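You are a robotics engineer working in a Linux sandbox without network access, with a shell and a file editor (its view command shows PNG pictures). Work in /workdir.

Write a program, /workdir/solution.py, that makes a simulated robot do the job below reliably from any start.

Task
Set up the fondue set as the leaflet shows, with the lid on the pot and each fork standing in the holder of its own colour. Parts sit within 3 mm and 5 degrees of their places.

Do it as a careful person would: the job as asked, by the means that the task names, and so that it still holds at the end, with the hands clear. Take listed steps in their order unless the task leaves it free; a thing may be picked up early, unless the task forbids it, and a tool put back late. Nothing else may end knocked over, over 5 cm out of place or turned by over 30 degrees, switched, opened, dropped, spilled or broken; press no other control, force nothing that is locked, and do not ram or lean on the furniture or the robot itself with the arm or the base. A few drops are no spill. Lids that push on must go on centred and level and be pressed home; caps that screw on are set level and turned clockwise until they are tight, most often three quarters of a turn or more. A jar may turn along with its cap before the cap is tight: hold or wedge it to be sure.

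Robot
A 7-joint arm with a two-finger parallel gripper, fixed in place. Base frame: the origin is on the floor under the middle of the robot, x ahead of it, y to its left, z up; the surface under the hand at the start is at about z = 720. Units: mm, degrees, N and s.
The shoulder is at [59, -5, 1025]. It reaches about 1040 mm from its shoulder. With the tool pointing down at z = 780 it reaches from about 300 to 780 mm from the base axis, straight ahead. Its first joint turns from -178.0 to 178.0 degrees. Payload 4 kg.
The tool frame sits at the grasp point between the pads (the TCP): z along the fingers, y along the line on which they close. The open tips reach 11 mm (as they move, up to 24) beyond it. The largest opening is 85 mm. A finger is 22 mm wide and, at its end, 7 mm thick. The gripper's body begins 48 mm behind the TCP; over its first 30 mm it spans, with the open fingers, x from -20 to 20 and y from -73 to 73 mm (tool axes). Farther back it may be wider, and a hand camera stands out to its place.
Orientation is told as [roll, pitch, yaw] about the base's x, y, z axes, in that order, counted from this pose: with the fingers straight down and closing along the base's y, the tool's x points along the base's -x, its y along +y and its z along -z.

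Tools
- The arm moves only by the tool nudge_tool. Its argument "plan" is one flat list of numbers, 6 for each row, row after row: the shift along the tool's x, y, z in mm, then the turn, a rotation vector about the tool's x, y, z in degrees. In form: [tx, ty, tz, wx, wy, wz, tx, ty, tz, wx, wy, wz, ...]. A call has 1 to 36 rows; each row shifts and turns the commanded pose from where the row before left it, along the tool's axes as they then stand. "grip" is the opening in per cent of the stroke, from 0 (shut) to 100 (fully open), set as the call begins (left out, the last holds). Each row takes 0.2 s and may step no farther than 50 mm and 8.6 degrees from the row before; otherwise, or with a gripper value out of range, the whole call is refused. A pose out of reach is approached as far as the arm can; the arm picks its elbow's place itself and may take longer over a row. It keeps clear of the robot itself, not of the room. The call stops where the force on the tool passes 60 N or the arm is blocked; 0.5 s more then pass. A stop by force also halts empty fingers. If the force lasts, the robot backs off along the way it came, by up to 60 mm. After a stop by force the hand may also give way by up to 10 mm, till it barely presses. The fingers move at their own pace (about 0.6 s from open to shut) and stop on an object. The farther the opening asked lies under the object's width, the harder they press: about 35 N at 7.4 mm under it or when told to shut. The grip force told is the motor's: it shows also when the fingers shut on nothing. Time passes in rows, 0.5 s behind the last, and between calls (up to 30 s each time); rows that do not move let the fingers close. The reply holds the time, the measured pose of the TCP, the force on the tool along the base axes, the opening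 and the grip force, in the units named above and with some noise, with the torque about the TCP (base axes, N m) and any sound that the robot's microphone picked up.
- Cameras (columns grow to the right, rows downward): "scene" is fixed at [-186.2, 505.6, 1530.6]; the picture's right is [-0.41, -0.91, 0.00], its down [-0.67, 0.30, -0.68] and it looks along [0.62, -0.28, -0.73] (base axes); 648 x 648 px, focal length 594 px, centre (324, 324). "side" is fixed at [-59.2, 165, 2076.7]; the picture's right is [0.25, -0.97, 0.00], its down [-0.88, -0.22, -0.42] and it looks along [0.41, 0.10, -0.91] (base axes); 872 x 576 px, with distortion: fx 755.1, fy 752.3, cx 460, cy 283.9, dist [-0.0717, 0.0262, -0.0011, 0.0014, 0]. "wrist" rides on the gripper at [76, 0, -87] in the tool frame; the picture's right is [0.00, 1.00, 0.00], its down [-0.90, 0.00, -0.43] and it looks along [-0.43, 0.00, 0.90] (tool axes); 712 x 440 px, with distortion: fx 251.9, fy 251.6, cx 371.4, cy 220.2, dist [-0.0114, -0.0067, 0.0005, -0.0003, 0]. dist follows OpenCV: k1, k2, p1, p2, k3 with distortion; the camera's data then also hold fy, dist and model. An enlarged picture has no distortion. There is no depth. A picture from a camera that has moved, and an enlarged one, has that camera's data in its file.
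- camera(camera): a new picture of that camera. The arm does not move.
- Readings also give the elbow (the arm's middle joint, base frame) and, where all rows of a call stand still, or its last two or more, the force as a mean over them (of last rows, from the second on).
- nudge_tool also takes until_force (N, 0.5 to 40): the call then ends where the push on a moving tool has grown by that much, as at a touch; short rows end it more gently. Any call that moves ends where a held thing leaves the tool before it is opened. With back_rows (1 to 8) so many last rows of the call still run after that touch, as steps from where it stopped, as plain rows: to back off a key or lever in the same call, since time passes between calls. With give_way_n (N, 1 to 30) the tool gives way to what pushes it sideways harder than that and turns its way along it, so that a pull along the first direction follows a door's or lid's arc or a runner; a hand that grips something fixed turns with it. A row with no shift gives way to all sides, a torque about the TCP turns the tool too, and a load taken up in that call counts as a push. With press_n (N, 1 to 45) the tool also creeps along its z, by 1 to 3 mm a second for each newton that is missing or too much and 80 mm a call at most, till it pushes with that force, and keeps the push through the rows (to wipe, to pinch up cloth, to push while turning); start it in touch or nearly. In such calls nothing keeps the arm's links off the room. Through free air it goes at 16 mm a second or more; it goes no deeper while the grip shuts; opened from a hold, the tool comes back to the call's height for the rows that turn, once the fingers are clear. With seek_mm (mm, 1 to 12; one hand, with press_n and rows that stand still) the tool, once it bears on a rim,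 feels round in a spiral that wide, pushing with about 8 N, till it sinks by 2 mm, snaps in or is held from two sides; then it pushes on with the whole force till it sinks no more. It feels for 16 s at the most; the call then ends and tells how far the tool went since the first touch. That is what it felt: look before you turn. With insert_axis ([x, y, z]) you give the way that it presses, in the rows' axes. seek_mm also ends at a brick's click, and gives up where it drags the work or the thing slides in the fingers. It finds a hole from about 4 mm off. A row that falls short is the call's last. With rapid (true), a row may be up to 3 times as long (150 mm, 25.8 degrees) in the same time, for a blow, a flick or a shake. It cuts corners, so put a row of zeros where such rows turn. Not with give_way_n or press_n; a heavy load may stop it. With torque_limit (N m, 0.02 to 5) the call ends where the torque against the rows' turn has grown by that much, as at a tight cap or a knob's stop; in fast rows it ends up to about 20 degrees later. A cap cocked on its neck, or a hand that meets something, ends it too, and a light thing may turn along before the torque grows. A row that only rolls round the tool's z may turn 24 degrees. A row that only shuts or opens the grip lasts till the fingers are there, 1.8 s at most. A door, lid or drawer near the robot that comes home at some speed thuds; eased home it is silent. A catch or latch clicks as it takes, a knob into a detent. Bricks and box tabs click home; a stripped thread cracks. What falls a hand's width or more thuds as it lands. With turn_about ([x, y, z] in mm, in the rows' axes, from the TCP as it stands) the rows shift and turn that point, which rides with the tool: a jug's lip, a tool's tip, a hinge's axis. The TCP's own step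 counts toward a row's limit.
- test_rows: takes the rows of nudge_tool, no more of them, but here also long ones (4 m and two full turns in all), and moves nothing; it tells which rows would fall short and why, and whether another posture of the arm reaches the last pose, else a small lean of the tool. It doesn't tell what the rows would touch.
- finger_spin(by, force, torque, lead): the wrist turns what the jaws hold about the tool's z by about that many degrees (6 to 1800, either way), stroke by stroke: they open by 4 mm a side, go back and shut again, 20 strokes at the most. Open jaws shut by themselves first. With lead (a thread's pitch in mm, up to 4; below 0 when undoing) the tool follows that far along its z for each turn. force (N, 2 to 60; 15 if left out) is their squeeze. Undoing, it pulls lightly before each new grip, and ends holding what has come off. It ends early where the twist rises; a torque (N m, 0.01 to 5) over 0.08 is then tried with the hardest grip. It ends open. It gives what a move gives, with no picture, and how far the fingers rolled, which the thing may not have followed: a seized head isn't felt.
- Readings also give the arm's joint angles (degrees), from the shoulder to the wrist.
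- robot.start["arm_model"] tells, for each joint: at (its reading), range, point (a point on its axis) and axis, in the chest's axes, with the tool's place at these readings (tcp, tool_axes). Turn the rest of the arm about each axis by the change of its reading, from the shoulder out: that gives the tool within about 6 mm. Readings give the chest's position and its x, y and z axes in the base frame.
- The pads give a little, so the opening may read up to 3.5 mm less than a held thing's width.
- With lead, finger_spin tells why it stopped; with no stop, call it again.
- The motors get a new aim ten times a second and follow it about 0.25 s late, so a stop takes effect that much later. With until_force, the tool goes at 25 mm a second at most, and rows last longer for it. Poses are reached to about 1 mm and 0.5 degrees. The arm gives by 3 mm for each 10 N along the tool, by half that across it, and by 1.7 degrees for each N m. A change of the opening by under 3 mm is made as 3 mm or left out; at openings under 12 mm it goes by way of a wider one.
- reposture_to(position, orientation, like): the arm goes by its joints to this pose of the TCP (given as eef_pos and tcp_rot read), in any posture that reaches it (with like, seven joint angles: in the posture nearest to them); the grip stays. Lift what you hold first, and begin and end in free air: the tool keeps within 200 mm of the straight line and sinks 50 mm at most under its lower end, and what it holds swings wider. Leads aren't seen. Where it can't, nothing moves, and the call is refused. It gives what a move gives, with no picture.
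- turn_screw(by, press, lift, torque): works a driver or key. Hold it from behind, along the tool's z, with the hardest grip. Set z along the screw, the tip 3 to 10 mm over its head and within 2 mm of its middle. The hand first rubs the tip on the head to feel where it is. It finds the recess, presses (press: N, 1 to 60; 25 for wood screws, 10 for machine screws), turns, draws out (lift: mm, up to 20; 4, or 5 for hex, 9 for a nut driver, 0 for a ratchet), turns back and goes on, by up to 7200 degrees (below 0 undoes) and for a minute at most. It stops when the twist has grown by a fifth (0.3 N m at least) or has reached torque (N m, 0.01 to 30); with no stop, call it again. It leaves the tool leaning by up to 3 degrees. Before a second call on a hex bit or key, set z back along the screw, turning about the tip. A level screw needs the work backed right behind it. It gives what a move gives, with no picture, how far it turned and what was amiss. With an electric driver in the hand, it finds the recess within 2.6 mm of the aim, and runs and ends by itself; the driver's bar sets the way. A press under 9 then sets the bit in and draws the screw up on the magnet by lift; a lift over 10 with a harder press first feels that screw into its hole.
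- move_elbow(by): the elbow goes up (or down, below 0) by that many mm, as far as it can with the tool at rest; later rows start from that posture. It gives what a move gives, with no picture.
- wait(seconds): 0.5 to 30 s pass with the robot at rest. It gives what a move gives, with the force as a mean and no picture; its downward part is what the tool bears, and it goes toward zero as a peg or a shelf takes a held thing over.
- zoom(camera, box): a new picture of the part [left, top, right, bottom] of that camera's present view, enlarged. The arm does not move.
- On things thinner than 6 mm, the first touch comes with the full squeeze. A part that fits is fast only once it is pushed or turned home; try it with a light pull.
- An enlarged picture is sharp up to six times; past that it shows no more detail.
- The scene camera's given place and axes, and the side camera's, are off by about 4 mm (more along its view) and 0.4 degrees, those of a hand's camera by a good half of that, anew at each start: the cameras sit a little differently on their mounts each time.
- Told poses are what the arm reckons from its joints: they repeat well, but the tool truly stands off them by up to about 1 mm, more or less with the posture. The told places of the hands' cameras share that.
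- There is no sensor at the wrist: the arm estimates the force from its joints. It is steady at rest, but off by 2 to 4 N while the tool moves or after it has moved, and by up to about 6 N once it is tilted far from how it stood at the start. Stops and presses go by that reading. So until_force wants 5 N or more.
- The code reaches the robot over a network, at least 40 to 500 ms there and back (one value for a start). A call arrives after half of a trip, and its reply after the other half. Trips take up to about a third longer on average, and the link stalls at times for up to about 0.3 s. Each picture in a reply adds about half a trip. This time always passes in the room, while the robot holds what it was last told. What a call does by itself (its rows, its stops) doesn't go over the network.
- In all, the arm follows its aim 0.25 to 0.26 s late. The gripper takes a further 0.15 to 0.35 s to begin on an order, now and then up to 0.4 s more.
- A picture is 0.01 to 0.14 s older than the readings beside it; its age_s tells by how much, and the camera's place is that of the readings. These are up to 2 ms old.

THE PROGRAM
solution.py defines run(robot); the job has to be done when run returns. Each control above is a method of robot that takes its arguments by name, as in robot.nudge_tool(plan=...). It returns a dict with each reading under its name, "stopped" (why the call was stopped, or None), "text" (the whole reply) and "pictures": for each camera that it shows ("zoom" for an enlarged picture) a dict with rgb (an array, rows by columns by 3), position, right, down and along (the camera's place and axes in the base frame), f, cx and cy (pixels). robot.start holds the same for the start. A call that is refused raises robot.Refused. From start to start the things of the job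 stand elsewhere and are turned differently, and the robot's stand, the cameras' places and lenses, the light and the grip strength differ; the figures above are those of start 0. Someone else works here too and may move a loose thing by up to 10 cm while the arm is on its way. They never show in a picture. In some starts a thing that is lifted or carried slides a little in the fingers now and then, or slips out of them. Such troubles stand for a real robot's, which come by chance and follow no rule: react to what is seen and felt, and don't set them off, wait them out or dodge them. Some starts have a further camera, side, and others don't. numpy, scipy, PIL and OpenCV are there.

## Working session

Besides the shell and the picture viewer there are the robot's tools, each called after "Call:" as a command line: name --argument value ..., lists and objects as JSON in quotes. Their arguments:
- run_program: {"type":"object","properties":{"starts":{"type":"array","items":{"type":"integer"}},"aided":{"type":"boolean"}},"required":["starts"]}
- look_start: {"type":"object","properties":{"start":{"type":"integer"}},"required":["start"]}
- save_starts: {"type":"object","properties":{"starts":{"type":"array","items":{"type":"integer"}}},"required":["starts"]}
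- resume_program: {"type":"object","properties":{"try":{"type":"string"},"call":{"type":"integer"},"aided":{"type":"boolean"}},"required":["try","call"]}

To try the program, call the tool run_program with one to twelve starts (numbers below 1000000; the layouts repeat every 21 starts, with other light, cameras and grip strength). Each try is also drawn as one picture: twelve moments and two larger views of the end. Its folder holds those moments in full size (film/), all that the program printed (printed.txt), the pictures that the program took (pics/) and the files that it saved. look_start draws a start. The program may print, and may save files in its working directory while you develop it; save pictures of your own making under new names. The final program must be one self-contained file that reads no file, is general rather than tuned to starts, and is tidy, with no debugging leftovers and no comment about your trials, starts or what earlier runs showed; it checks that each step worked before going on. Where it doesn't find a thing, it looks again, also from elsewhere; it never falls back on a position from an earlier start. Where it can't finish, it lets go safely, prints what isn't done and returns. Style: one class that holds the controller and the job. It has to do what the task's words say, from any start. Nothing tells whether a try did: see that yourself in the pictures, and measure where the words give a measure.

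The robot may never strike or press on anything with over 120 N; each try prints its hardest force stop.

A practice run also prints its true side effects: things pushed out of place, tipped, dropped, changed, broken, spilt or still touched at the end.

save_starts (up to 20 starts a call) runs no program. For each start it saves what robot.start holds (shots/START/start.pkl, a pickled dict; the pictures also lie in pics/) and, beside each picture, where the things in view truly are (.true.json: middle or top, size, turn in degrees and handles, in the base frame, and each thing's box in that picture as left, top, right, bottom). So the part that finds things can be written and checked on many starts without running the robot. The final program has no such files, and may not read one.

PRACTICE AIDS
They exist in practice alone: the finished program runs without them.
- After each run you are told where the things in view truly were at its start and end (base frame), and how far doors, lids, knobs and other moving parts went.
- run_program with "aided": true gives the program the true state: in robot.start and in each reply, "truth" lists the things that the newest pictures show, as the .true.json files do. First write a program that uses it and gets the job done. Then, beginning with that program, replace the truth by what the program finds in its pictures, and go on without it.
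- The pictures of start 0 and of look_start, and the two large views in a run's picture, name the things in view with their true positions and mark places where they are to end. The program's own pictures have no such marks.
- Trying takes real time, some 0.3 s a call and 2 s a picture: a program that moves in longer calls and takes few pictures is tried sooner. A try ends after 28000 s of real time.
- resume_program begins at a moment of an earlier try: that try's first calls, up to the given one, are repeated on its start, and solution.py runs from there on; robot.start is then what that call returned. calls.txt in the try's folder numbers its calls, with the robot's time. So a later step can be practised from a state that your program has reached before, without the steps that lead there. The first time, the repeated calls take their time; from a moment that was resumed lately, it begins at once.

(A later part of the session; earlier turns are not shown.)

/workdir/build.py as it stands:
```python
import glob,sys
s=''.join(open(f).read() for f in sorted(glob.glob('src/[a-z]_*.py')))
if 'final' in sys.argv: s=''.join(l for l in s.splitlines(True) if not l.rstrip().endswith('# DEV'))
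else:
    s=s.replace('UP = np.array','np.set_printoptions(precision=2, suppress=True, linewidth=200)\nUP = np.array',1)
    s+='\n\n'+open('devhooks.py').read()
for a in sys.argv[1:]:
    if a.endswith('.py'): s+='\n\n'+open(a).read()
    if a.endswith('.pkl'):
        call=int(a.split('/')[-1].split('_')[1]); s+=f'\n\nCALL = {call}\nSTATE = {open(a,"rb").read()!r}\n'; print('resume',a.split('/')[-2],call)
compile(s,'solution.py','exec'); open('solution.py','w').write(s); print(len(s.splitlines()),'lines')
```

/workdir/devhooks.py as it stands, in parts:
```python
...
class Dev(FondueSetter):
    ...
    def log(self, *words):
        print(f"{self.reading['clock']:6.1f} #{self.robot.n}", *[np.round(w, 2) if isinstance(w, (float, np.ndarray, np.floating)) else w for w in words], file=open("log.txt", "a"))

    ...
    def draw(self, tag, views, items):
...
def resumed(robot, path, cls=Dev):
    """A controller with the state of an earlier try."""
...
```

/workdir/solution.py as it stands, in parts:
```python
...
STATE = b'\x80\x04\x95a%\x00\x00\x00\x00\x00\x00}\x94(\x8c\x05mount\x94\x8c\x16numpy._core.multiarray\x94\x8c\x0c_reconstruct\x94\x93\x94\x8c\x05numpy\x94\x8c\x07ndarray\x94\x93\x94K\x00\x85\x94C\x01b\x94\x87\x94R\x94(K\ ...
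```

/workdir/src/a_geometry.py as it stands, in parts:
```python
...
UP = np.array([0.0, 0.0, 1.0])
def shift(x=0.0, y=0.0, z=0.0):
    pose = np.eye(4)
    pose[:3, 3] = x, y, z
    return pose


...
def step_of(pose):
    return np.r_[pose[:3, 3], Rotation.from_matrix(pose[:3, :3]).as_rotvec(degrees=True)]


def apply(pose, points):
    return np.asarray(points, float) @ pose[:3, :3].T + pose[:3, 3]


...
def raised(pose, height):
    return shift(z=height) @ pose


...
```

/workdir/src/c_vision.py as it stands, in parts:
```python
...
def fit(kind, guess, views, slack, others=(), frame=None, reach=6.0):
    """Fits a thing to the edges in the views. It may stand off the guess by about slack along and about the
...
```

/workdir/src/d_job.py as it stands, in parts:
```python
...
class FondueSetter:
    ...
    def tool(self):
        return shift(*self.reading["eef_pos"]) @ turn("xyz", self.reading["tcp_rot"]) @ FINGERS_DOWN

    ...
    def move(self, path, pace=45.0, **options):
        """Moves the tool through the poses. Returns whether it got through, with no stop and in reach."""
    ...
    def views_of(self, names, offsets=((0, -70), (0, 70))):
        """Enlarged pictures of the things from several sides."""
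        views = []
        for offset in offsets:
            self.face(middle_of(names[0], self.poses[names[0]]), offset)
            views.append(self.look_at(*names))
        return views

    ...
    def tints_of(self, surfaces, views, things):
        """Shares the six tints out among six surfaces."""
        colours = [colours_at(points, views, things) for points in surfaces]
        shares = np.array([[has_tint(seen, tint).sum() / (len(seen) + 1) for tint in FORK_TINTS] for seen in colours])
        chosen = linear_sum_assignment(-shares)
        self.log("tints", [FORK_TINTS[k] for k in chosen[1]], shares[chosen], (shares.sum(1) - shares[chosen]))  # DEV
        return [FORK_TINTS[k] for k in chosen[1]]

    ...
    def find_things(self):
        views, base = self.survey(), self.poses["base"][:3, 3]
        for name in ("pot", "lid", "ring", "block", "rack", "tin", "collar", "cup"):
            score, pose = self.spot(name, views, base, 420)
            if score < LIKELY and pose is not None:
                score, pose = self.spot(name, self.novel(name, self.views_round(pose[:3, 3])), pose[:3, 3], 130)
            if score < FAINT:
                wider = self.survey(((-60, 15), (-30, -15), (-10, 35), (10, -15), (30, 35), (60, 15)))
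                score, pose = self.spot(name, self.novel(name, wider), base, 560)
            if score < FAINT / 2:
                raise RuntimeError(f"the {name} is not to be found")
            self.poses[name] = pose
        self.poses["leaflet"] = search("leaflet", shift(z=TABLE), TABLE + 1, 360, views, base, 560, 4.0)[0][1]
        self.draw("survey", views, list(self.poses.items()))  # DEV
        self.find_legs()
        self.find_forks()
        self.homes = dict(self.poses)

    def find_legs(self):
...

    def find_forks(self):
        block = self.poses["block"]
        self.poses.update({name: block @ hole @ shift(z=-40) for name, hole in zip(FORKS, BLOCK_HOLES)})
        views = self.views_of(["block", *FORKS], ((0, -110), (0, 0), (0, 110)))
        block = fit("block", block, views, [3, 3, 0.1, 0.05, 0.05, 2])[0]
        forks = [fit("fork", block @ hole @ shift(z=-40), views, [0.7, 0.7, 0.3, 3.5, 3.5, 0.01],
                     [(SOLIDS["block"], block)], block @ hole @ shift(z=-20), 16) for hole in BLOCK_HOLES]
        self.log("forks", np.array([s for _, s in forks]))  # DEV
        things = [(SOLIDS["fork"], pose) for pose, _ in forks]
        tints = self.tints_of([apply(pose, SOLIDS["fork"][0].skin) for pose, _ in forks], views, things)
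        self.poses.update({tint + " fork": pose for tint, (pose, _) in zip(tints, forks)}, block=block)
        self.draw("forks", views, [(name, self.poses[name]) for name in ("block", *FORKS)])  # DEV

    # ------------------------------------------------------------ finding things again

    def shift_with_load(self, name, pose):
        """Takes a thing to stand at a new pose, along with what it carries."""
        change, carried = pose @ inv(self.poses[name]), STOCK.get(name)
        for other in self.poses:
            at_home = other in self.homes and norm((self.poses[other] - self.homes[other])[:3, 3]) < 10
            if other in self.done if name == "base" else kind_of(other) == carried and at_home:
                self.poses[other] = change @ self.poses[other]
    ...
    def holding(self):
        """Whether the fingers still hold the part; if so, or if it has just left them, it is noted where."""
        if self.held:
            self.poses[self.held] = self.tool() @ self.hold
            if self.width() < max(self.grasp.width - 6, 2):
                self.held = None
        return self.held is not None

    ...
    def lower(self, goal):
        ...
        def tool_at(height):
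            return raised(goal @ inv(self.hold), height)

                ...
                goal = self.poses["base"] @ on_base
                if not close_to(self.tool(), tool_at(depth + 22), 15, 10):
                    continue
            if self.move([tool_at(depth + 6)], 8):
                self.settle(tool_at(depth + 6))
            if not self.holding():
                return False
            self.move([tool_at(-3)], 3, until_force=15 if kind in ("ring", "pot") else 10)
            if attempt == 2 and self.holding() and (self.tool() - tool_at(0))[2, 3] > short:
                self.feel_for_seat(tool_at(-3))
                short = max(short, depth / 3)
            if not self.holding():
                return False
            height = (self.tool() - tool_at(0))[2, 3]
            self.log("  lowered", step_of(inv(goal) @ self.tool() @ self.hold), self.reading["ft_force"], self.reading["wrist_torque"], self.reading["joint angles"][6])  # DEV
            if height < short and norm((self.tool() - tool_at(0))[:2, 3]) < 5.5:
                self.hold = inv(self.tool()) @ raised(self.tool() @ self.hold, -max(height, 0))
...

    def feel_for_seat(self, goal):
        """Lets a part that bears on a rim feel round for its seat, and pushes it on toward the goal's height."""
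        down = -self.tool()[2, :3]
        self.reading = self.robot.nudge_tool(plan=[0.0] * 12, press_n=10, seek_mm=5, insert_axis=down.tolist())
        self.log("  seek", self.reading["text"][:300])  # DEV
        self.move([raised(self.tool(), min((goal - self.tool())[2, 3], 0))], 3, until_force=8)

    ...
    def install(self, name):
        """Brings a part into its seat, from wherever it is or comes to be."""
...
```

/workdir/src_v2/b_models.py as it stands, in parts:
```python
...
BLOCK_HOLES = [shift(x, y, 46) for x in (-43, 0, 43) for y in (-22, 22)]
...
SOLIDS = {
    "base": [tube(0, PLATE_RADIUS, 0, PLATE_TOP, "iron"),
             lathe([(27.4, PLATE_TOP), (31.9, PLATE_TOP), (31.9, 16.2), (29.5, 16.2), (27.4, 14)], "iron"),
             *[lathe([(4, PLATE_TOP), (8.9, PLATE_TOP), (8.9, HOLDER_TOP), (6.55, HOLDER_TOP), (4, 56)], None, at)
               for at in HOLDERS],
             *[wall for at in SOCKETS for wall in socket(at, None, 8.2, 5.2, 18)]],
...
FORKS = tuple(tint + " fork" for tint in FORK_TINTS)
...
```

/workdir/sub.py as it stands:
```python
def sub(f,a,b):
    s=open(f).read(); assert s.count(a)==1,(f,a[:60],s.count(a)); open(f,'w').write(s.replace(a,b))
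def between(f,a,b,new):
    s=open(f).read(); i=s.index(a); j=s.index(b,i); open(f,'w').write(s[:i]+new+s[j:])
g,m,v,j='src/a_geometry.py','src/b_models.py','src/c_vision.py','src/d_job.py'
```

```bash
cd /workdir; sed 's/  */ /g' runs/044_start139/log.txt | grep -E '^ ?[0-9]+\.[0-9] #' | grep -vE '#[0-9]+ *$|fit base|options' | cut -c1-135
```

```text
 555.1 #312 grasp yellow fork twist 0.05 lean 4.47 bend 48.06 width 13 cost 0.0
 561.3 #315 fit yellow fork [ 0.47 0.36 -0.05 -0.23 -0. -0. ] support 0.79
 566.0 #317 gripped 12.8 [-0.06 0.61 -0.42 0.07 0.04 -0.01] [-1.4, -0.7, 0.3] 32.3
 568.1 #319 hold SLID [ 0.69 -0.22 -47.53 -0.08 -0.32 0. ] foot [ -0.18 -0.02 -47.53] [0.21 0.37 0.34 0.28 0.24 0.22 0.26 0.18 0.12 0.1
 568.1 #319 spare [(45, [197.0, 484.0, 726.0], 4), (45, [197.0, 484.0, 726.0], 4)]
 568.1 #319 lower yellow fork twist 0.3 lean 4.75 bend 40.63
 568.1 #319 way yellow fork 40 0
 574.1 #323 hold SLID [ 0.93 -0.16 -47.63 -0.05 -0.47 0. ] foot [ -0.32 -0.04 -47.64] [0.22 0.35 0.24 0.27 0.24 0.19 0.24 0.19 0.2 0.18
 578.4 #325 STOP stopped in row 5: the force on the tool changed by as much as was aske [191.8, 477.1, 883.3] [-1.9, 0.0, 0.8] 12.0
 578.4 #325 lowered [-1.24 -4.22 52.46 -0.09 0.3 -0.1 ] [-1.9, 0.0, 0.8] [0.02, -0.1, 0.08] -13.6
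 578.4 #325 NOT HOME
 579.7 #326 way yellow fork 40 0
 582.1 #330 hold SLID [ 0.46 -0.19 -47.04 -0.07 -0.45 0. ] foot [ -0.74 -0.02 -47.05] [0.17 0.37 0.24 0.28 0.22 0.24 0.25 0.2 0.2 0.2 0
 586.2 #332 STOP stopped in row 5: the force on the tool changed by as much as was aske [191.7, 478.7, 883.1] [-0.8, 0.3, 0.3] 12.0
 586.2 #332 lowered [ 0.35 -4.38 51.59 0.17 -0.03 0.4 ] [-0.8, 0.3, 0.3] [-0.01, -0.06, -0.08] -12.9
 586.2 #332 NOT HOME
 587.6 #333 way yellow fork 40 0
 590.0 #337 hold SLID [ 0.9 -0.16 -47.73 -0.05 -0.41 0. ] foot [ -0.19 -0.04 -47.73] [0.21 0.34 0.26 0.27 0.15 0.2 0.26 0.22 0.21 0.2 0
 594.4 #339 STOP stopped in row 5: the force on the tool changed by as much as was aske [191.9, 477.7, 883.2] [-0.7, -0.2, 0.8] 12.0
 605.6 #340 seek clock: 605.6
 606.8 #341 STOP stopped in row 4: the force on the tool changed by as much as was aske [191.8, 485.3, 843.1] [-1.8, -0.3, 0.0] 12.0
 606.8 #341 lowered [ 4.02 -5.87 12.03 0.46 0.61 0.03] [-1.8, -0.3, 0.0] [0.07, -0.19, 0.07] -15.1
 606.8 #341 NOT HOME
 609.2 #342 spare [(45, [197.0, 484.0, 726.0], 4), (45, [197.0, 484.0, 726.0], 4)]
 609.2 #342 lower yellow fork twist 15.31 lean 4.76 bend 40.49
 609.2 #342 way yellow fork 40 0
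 614.8 #346 hold SLID [ 1.03 -0.35 -47.9 -0.16 -0.73 0.01] foot [ -0.91 0.08 -47.92] [0.21 0.28 0.25 0.2 0.19 0.27 0.28 0.21 0.18 0.2 0
 618.9 #348 STOP stopped in row 4: the force on the tool changed by as much as was aske [191.7, 478.2, 883.1] [-0.6, -0.1, 1.5] 12.0
 618.9 #348 lowered [-1.23 -4.14 52.48 0.14 0.16 0.27] [-0.6, -0.1, 1.5] [-0.11, -0.05, 0.01] -0.3
 618.9 #348 NOT HOME
 620.2 #349 way yellow fork 40 0
 622.7 #353 hold SLID [ 1.05 -0.32 -48.07 -0.13 -0.67 0. ] foot [ -0.73 0.02 -48.08] [0.21 0.33 0.22 0.28 0.29 0.26 0.3 0.23 0.2 0.18 0
 627.0 #355 STOP stopped in row 5: the force on the tool changed by as much as was aske [192.1, 478.6, 882.9] [-1.8, -1.0, 0.7] 12.0
 627.0 #355 lowered [-1.19 -4.94 52.4 0.02 0.08 -0.13] [-1.8, -1.0, 0.7] [0.09, -0.17, 0.09] -0.6
 627.0 #355 NOT HOME
 628.4 #356 way yellow fork 40 0
 630.8 #360 hold SLID [ 1.08 -0.33 -47.97 -0.12 -0.74 0. ] foot [ -0.89 -0.01 -47.98] [0.22 0.35 0.26 0.25 0.27 0.28 0.28 0.23 0.18 0.2
 634.8 #362 STOP stopped in row 4: the force on the tool changed by as much as was aske [191.5, 478.5, 883.0] [-1.0, 0.0, 1.7] 12.0
 645.5 #363 seek clock: 645.5
 646.8 #364 STOP stopped in row 3: the force on the tool changed by as much as was aske [188.1, 484.9, 843.0] [-1.1, 0.2, 0.1] 12.0
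 646.8 #364 lowered [ 5.41 -3.82 12.41 0.86 0.54 0.22] [-1.1, 0.2, 0.1] [-0.18, -0.24, 0.0] -2.8
 646.8 #364 NOT HOME
 653.3 #366 STOP stopped in row 18: the force on the tool changed by as much as was ask [188.2, 484.9, 842.9] [0.1, 0.0, -0.6] 12.0
 656.2 #369 fit yellow fork [ 0.28 0.5 -0.16 -0.6 -0.87 0. ] support 0.41
 656.2 #369 UNSEATED yellow fork [226.92 48.26 9.29 -4.55 0.88 1.07] 
 656.2 #369 grasp yellow fork twist -15.22 lean 4.63 bend 49.89 width 13 cost 0.0
 660.0 #372 fit yellow fork [-2.76 -2.53 -0.13 -3.13 -0.71 0. ] support 0.55
 666.6 #376 gripped 12.8 [ 0.95 -0.13 0.05 -0.08 0.43 -0.02] [-1.3, -0.2, 0.1] 32.8
 668.8 #378 hold SLID [-2.53 -0.27 10.44 0.08 -1.2 0.03] foot [-5.72 -0.47 10.36] [0.48 0.49 0.54 0.71 0.71 0.58 0.53] 12.8
 668.8 #378 lower yellow fork twist 84.2 lean 1.64 bend 61.5
 668.8 #378 way yellow fork 40 0
 673.8 #382 hold SLID [-2.48 -0.3 10.61 -0.01 -1.28 0.02] foot [-5.88 -0.28 10.53] [0.53 0.5 0.54 0.76 0.76 0.58 0.25] 12.8
 681.1 #385 lowered [-0.37 -0.55 1.22 -0.07 -0.1 -0.16] [-1.8, -0.8, 5.1] [-0.02, -0.07, 0.01] 68.5
 684.6 #388 fit yellow fork [ 0.62 -0.61 0. -3.04 0.86 0. ] support 0.81
 684.6 #388 placed yellow fork [ 0.25 -1.16 0.02 -3.13 0.77 -0.16] 
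```

```bash
cd /workdir && python3 - <<'EOF'
from sub import *
sub(j,'''        self.homes = dict(self.poses)
''','''        self.homes = {**self.poses, **self.homes}
''')
between(j,'''    def find_forks(self):''','''    # ------------------------------------------------------------ finding things again''','''    def find_forks(self):
        block, upright = self.poses["block"], [hole @ shift(z=-40) for hole in BLOCK_HOLES]
        self.poses.update({name: block @ place for name, place in zip(FORKS, upright)})
        views = self.views_of(["block", *FORKS], ((0, -110), (0, 0), (0, 110)))
        block = fit("block", block, views, [3, 3, 0.1, 0.05, 0.05, 2])[0]
        forks = [fit("fork", block @ place, views, [0.7, 0.7, 0.3, 3.5, 3.5, 0.01], [(SOLIDS["block"], block)],
                     block @ place @ shift(z=20), 16) for place in upright]
        self.log("forks", np.array([s for _, s in forks]))  # DEV
        things = [(SOLIDS["fork"], pose) for pose, _ in forks]
        tints = self.tints_of([apply(pose, SOLIDS["fork"][0].skin) for pose, _ in forks], views, things)
        self.poses.update({tint + " fork": pose for tint, (pose, _) in zip(tints, forks)}, block=block)
        self.homes.update({tint + " fork": block @ place for tint, place in zip(tints, upright)})
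        self.draw("forks", views, [(name, self.poses[name]) for name in ("block", *FORKS)])  # DEV

''')
between(j,'''            if attempt == 2 and self.holding() and (self.tool() - tool_at(0))[2, 3] > short:''','''    def feel_for_seat(''','''            felt = attempt == 2 and self.holding() and (self.tool() - tool_at(0))[2, 3] > short
            if felt:
                self.feel_for_seat(tool_at(-3))
            if not self.holding():
                return False
            miss = (self.tool() - tool_at(0))[:3, 3]
            self.log("  lowered", step_of(inv(goal) @ self.tool() @ self.hold), self.reading["ft_force"], self.reading["wrist_torque"], self.reading["joint angles"][6])  # DEV
            if miss[2] < max(short, felt * depth / 3) and norm(miss[:2]) < (10 if felt else 5.5):
                error = miss if felt else max(miss[2], 0) * UP
                self.hold = inv(self.tool()) @ shift(*-error) @ self.tool() @ self.hold
                return True
            self.log("  NOT HOME")  # DEV
            self.move([raised(self.tool(), depth + 22 - miss[2])], 8)
        return False

''')
EOF
cat > exp/go2.py <<'EOF'
def run(robot):
    j = resumed(robot, STATE)
    for name in FORKS:
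        j.homes[name] = min((j.poses["block"] @ h @ shift(z=-40) for h in BLOCK_HOLES), key=lambda p: norm((p - j.homes[name])[:3, 3]))
    try:
        j.install(j.job)
    except RuntimeError as e:
        j.log("STOPPED", e)
EOF
python3 build.py exp/go2.py runs/040_start139/state_310_try_yellow_fork.pkl
```

```text
resume 040_start139 310
1805 lines
```

Call:
resume_program --try "040_start139" --call 310

```text
start 139: the program ran to its end; ended at 583 s after 19 calls; force stops 0; side effects: none; picture: runs/045_start139/film.png
truly, at the start (base frame, mm): fondue stand base middle [508.0, 378.0, 749.0], turned -46.0 degrees; burner cup middle [212.0, 375.0, 734.0], turned -145.0 degrees; fuel tin middle [324.0, 330.0, 738.0], turned -69.0 degrees; flame collar middle [445.0, 193.0, 728.0], turned -72.0 degrees; bowed leg middle [435.0, 697.0, 781.0], turned 42.0 degrees; bowed leg middle [470.0, 658.0, 781.0], turned 42.0 degrees; bowed leg middle [505.0, 620.0, 781.0], turned 42.0 degrees; pot ring middle [335.0, 566.0, 725.0], turned -47.0 degrees; fondue pot middle [762.0, 207.0, 751.0], turned 7.0 degrees; pot lid middle [551.0, 105.0, 740.0], turned 47.0 degrees; red fondue fork middle [254.0, 480.0, 808.0], turned -45.0 degrees; yellow fondue fork middle [192.0, 479.0, 808.0], turned -45.0 degrees; green fondue fork middle [284.0, 449.0, 808.0], turned -45.0 degrees; blue fondue fork middle [222.0, 449.0, 808.0], turned -45.0 degrees; white fondue fork middle [253.0, 418.0, 808.0], turned -45.0 degrees; orange fondue fork middle [223.0, 510.0, 808.0], turned -45.0 degrees
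truly, at the end (base frame, mm): fondue stand base middle [508.0, 378.0, 749.0], turned -46.0 degrees; bowed leg middle [457.0, 329.0, 778.0], turned -136.0 degrees; bowed leg middle [491.0, 448.0, 778.0], turned 104.0 degrees; bowed leg middle [577.0, 359.0, 778.0], turned -16.0 degrees; pot ring middle [502.0, 372.0, 819.0], turned -46.0 degrees; fondue pot middle [508.0, 378.0, 849.0], turned 44.0 degrees; pot lid middle [508.0, 378.0, 894.0], turned 76.0 degrees; red fondue fork middle [441.0, 451.0, 812.0], turned -16.0 degrees; yellow fondue fork middle [414.0, 414.0, 811.0], turned -47.0 degrees; green fondue fork middle [409.0, 374.0, 812.0], turned -136.0 degrees; blue fondue fork middle [501.0, 279.0, 812.0], turned -136.0 degrees; white fondue fork middle [542.0, 282.0, 811.0], turned -76.0 degrees; orange fondue fork middle [583.0, 305.0, 811.0], turned -92.0 degrees; fork block middle [241.0, 467.0, 743.0], turned -45.0 degrees; leg block middle [462.0, 649.0, 735.0], turned -47.0 degrees; leaflet middle [787.0, 572.0, 853.0], turned -44.0 degrees
```

```bash
cd /workdir && sed 's/  */ /g' runs/045_start139/log.txt | grep -E '^ ?[0-9]+\.[0-9] #' | grep -vE '#[0-9]+ *$|fit base|options| way ' | cut -c1-125
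```

```text
 555.1 #312 grasp yellow fork twist 0.05 lean 4.47 bend 48.06 width 13 cost 0.0
 561.2 #315 fit yellow fork [ 0.55 0.12 -0.07 -0.32 -0.07 0. ] support 0.8
 565.7 #317 gripped 12.8 [-0.06 1.17 -0.31 -0.04 0.03 -0.1 ] [-1.2, -0.2, 1.2] 32.5
 567.9 #319 hold firm [-0.06 -0.22 -0.14 0.11 0.05 0.01] foot [ 0.07 -0.51 -0.14] [0.73 0.73 0.73 0.74 0.62 0.51 0.29] 12.8
 567.9 #319 lower yellow fork twist 24.52 lean 0.11 bend 60.29
 572.7 #323 hold firm [-0.11 -0.17 -0.03 0.05 0.06 -0. ] foot [ 0.05 -0.31 -0.03] [0.73 0.73 0.73 0.73 0.55 0.47 0.4 ] 12.8
 579.8 #326 lowered [-0.09 -1.19 -0.47 -0.34 0.22 0.03] [-0.8, -0.1, 7.3] [-0.13, -0.06, 0.04] 15.2
 583.1 #329 fit yellow fork [ 0.01 0.65 -0. 0.15 -0.45 -0. ] support 0.78
 583.1 #329 placed yellow fork [-0.08 -0.53 -0.45 -0.22 -0.26 0.03] 
```

```bash
cd /workdir && python3 build.py && wc -l solution.py && cat ev.sh && cat build.py
```

```text
1791 lines
1791 solution.py
#!/bin/bash
# notable events of a run
for d in $(ls -d runs/$1*); do echo "== $d $(grep -c ' placed ' $d/log.txt) placed"; grep -E "${2:-MOVED|SLID|LOST|STOP|SHORT|route|OFF|UNSURE|NOT HOME}" $d/log.txt | sed 's/  */ /g' | cut -c1-${3:-170}; done
import glob,sys
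s=''.join(open(f).read() for f in sorted(glob.glob('src/[a-z]_*.py')))
if 'final' in sys.argv: s=''.join(l for l in s.splitlines(True) if not l.rstrip().endswith('# DEV'))
else:
    s=s.replace('UP = np.array','np.set_printoptions(precision=2, suppress=True, linewidth=200)\nUP = np.array',1)
    s+='\n\n'+open('devhooks.py').read()
for a in sys.argv[1:]:
    if a.endswith('.py'): s+='\n\n'+open(a).read()
    if a.endswith('.pkl'):
        call=int(a.split('/')[-1].split('_')[1]); s+=f'\n\nCALL = {call}\nSTATE = {open(a,"rb").read()!r}\n'; print('resume',a.split('/')[-2],call)
compile(s,'solution.py','exec'); open('solution.py','w').write(s); print(len(s.splitlines()),'lines')
```

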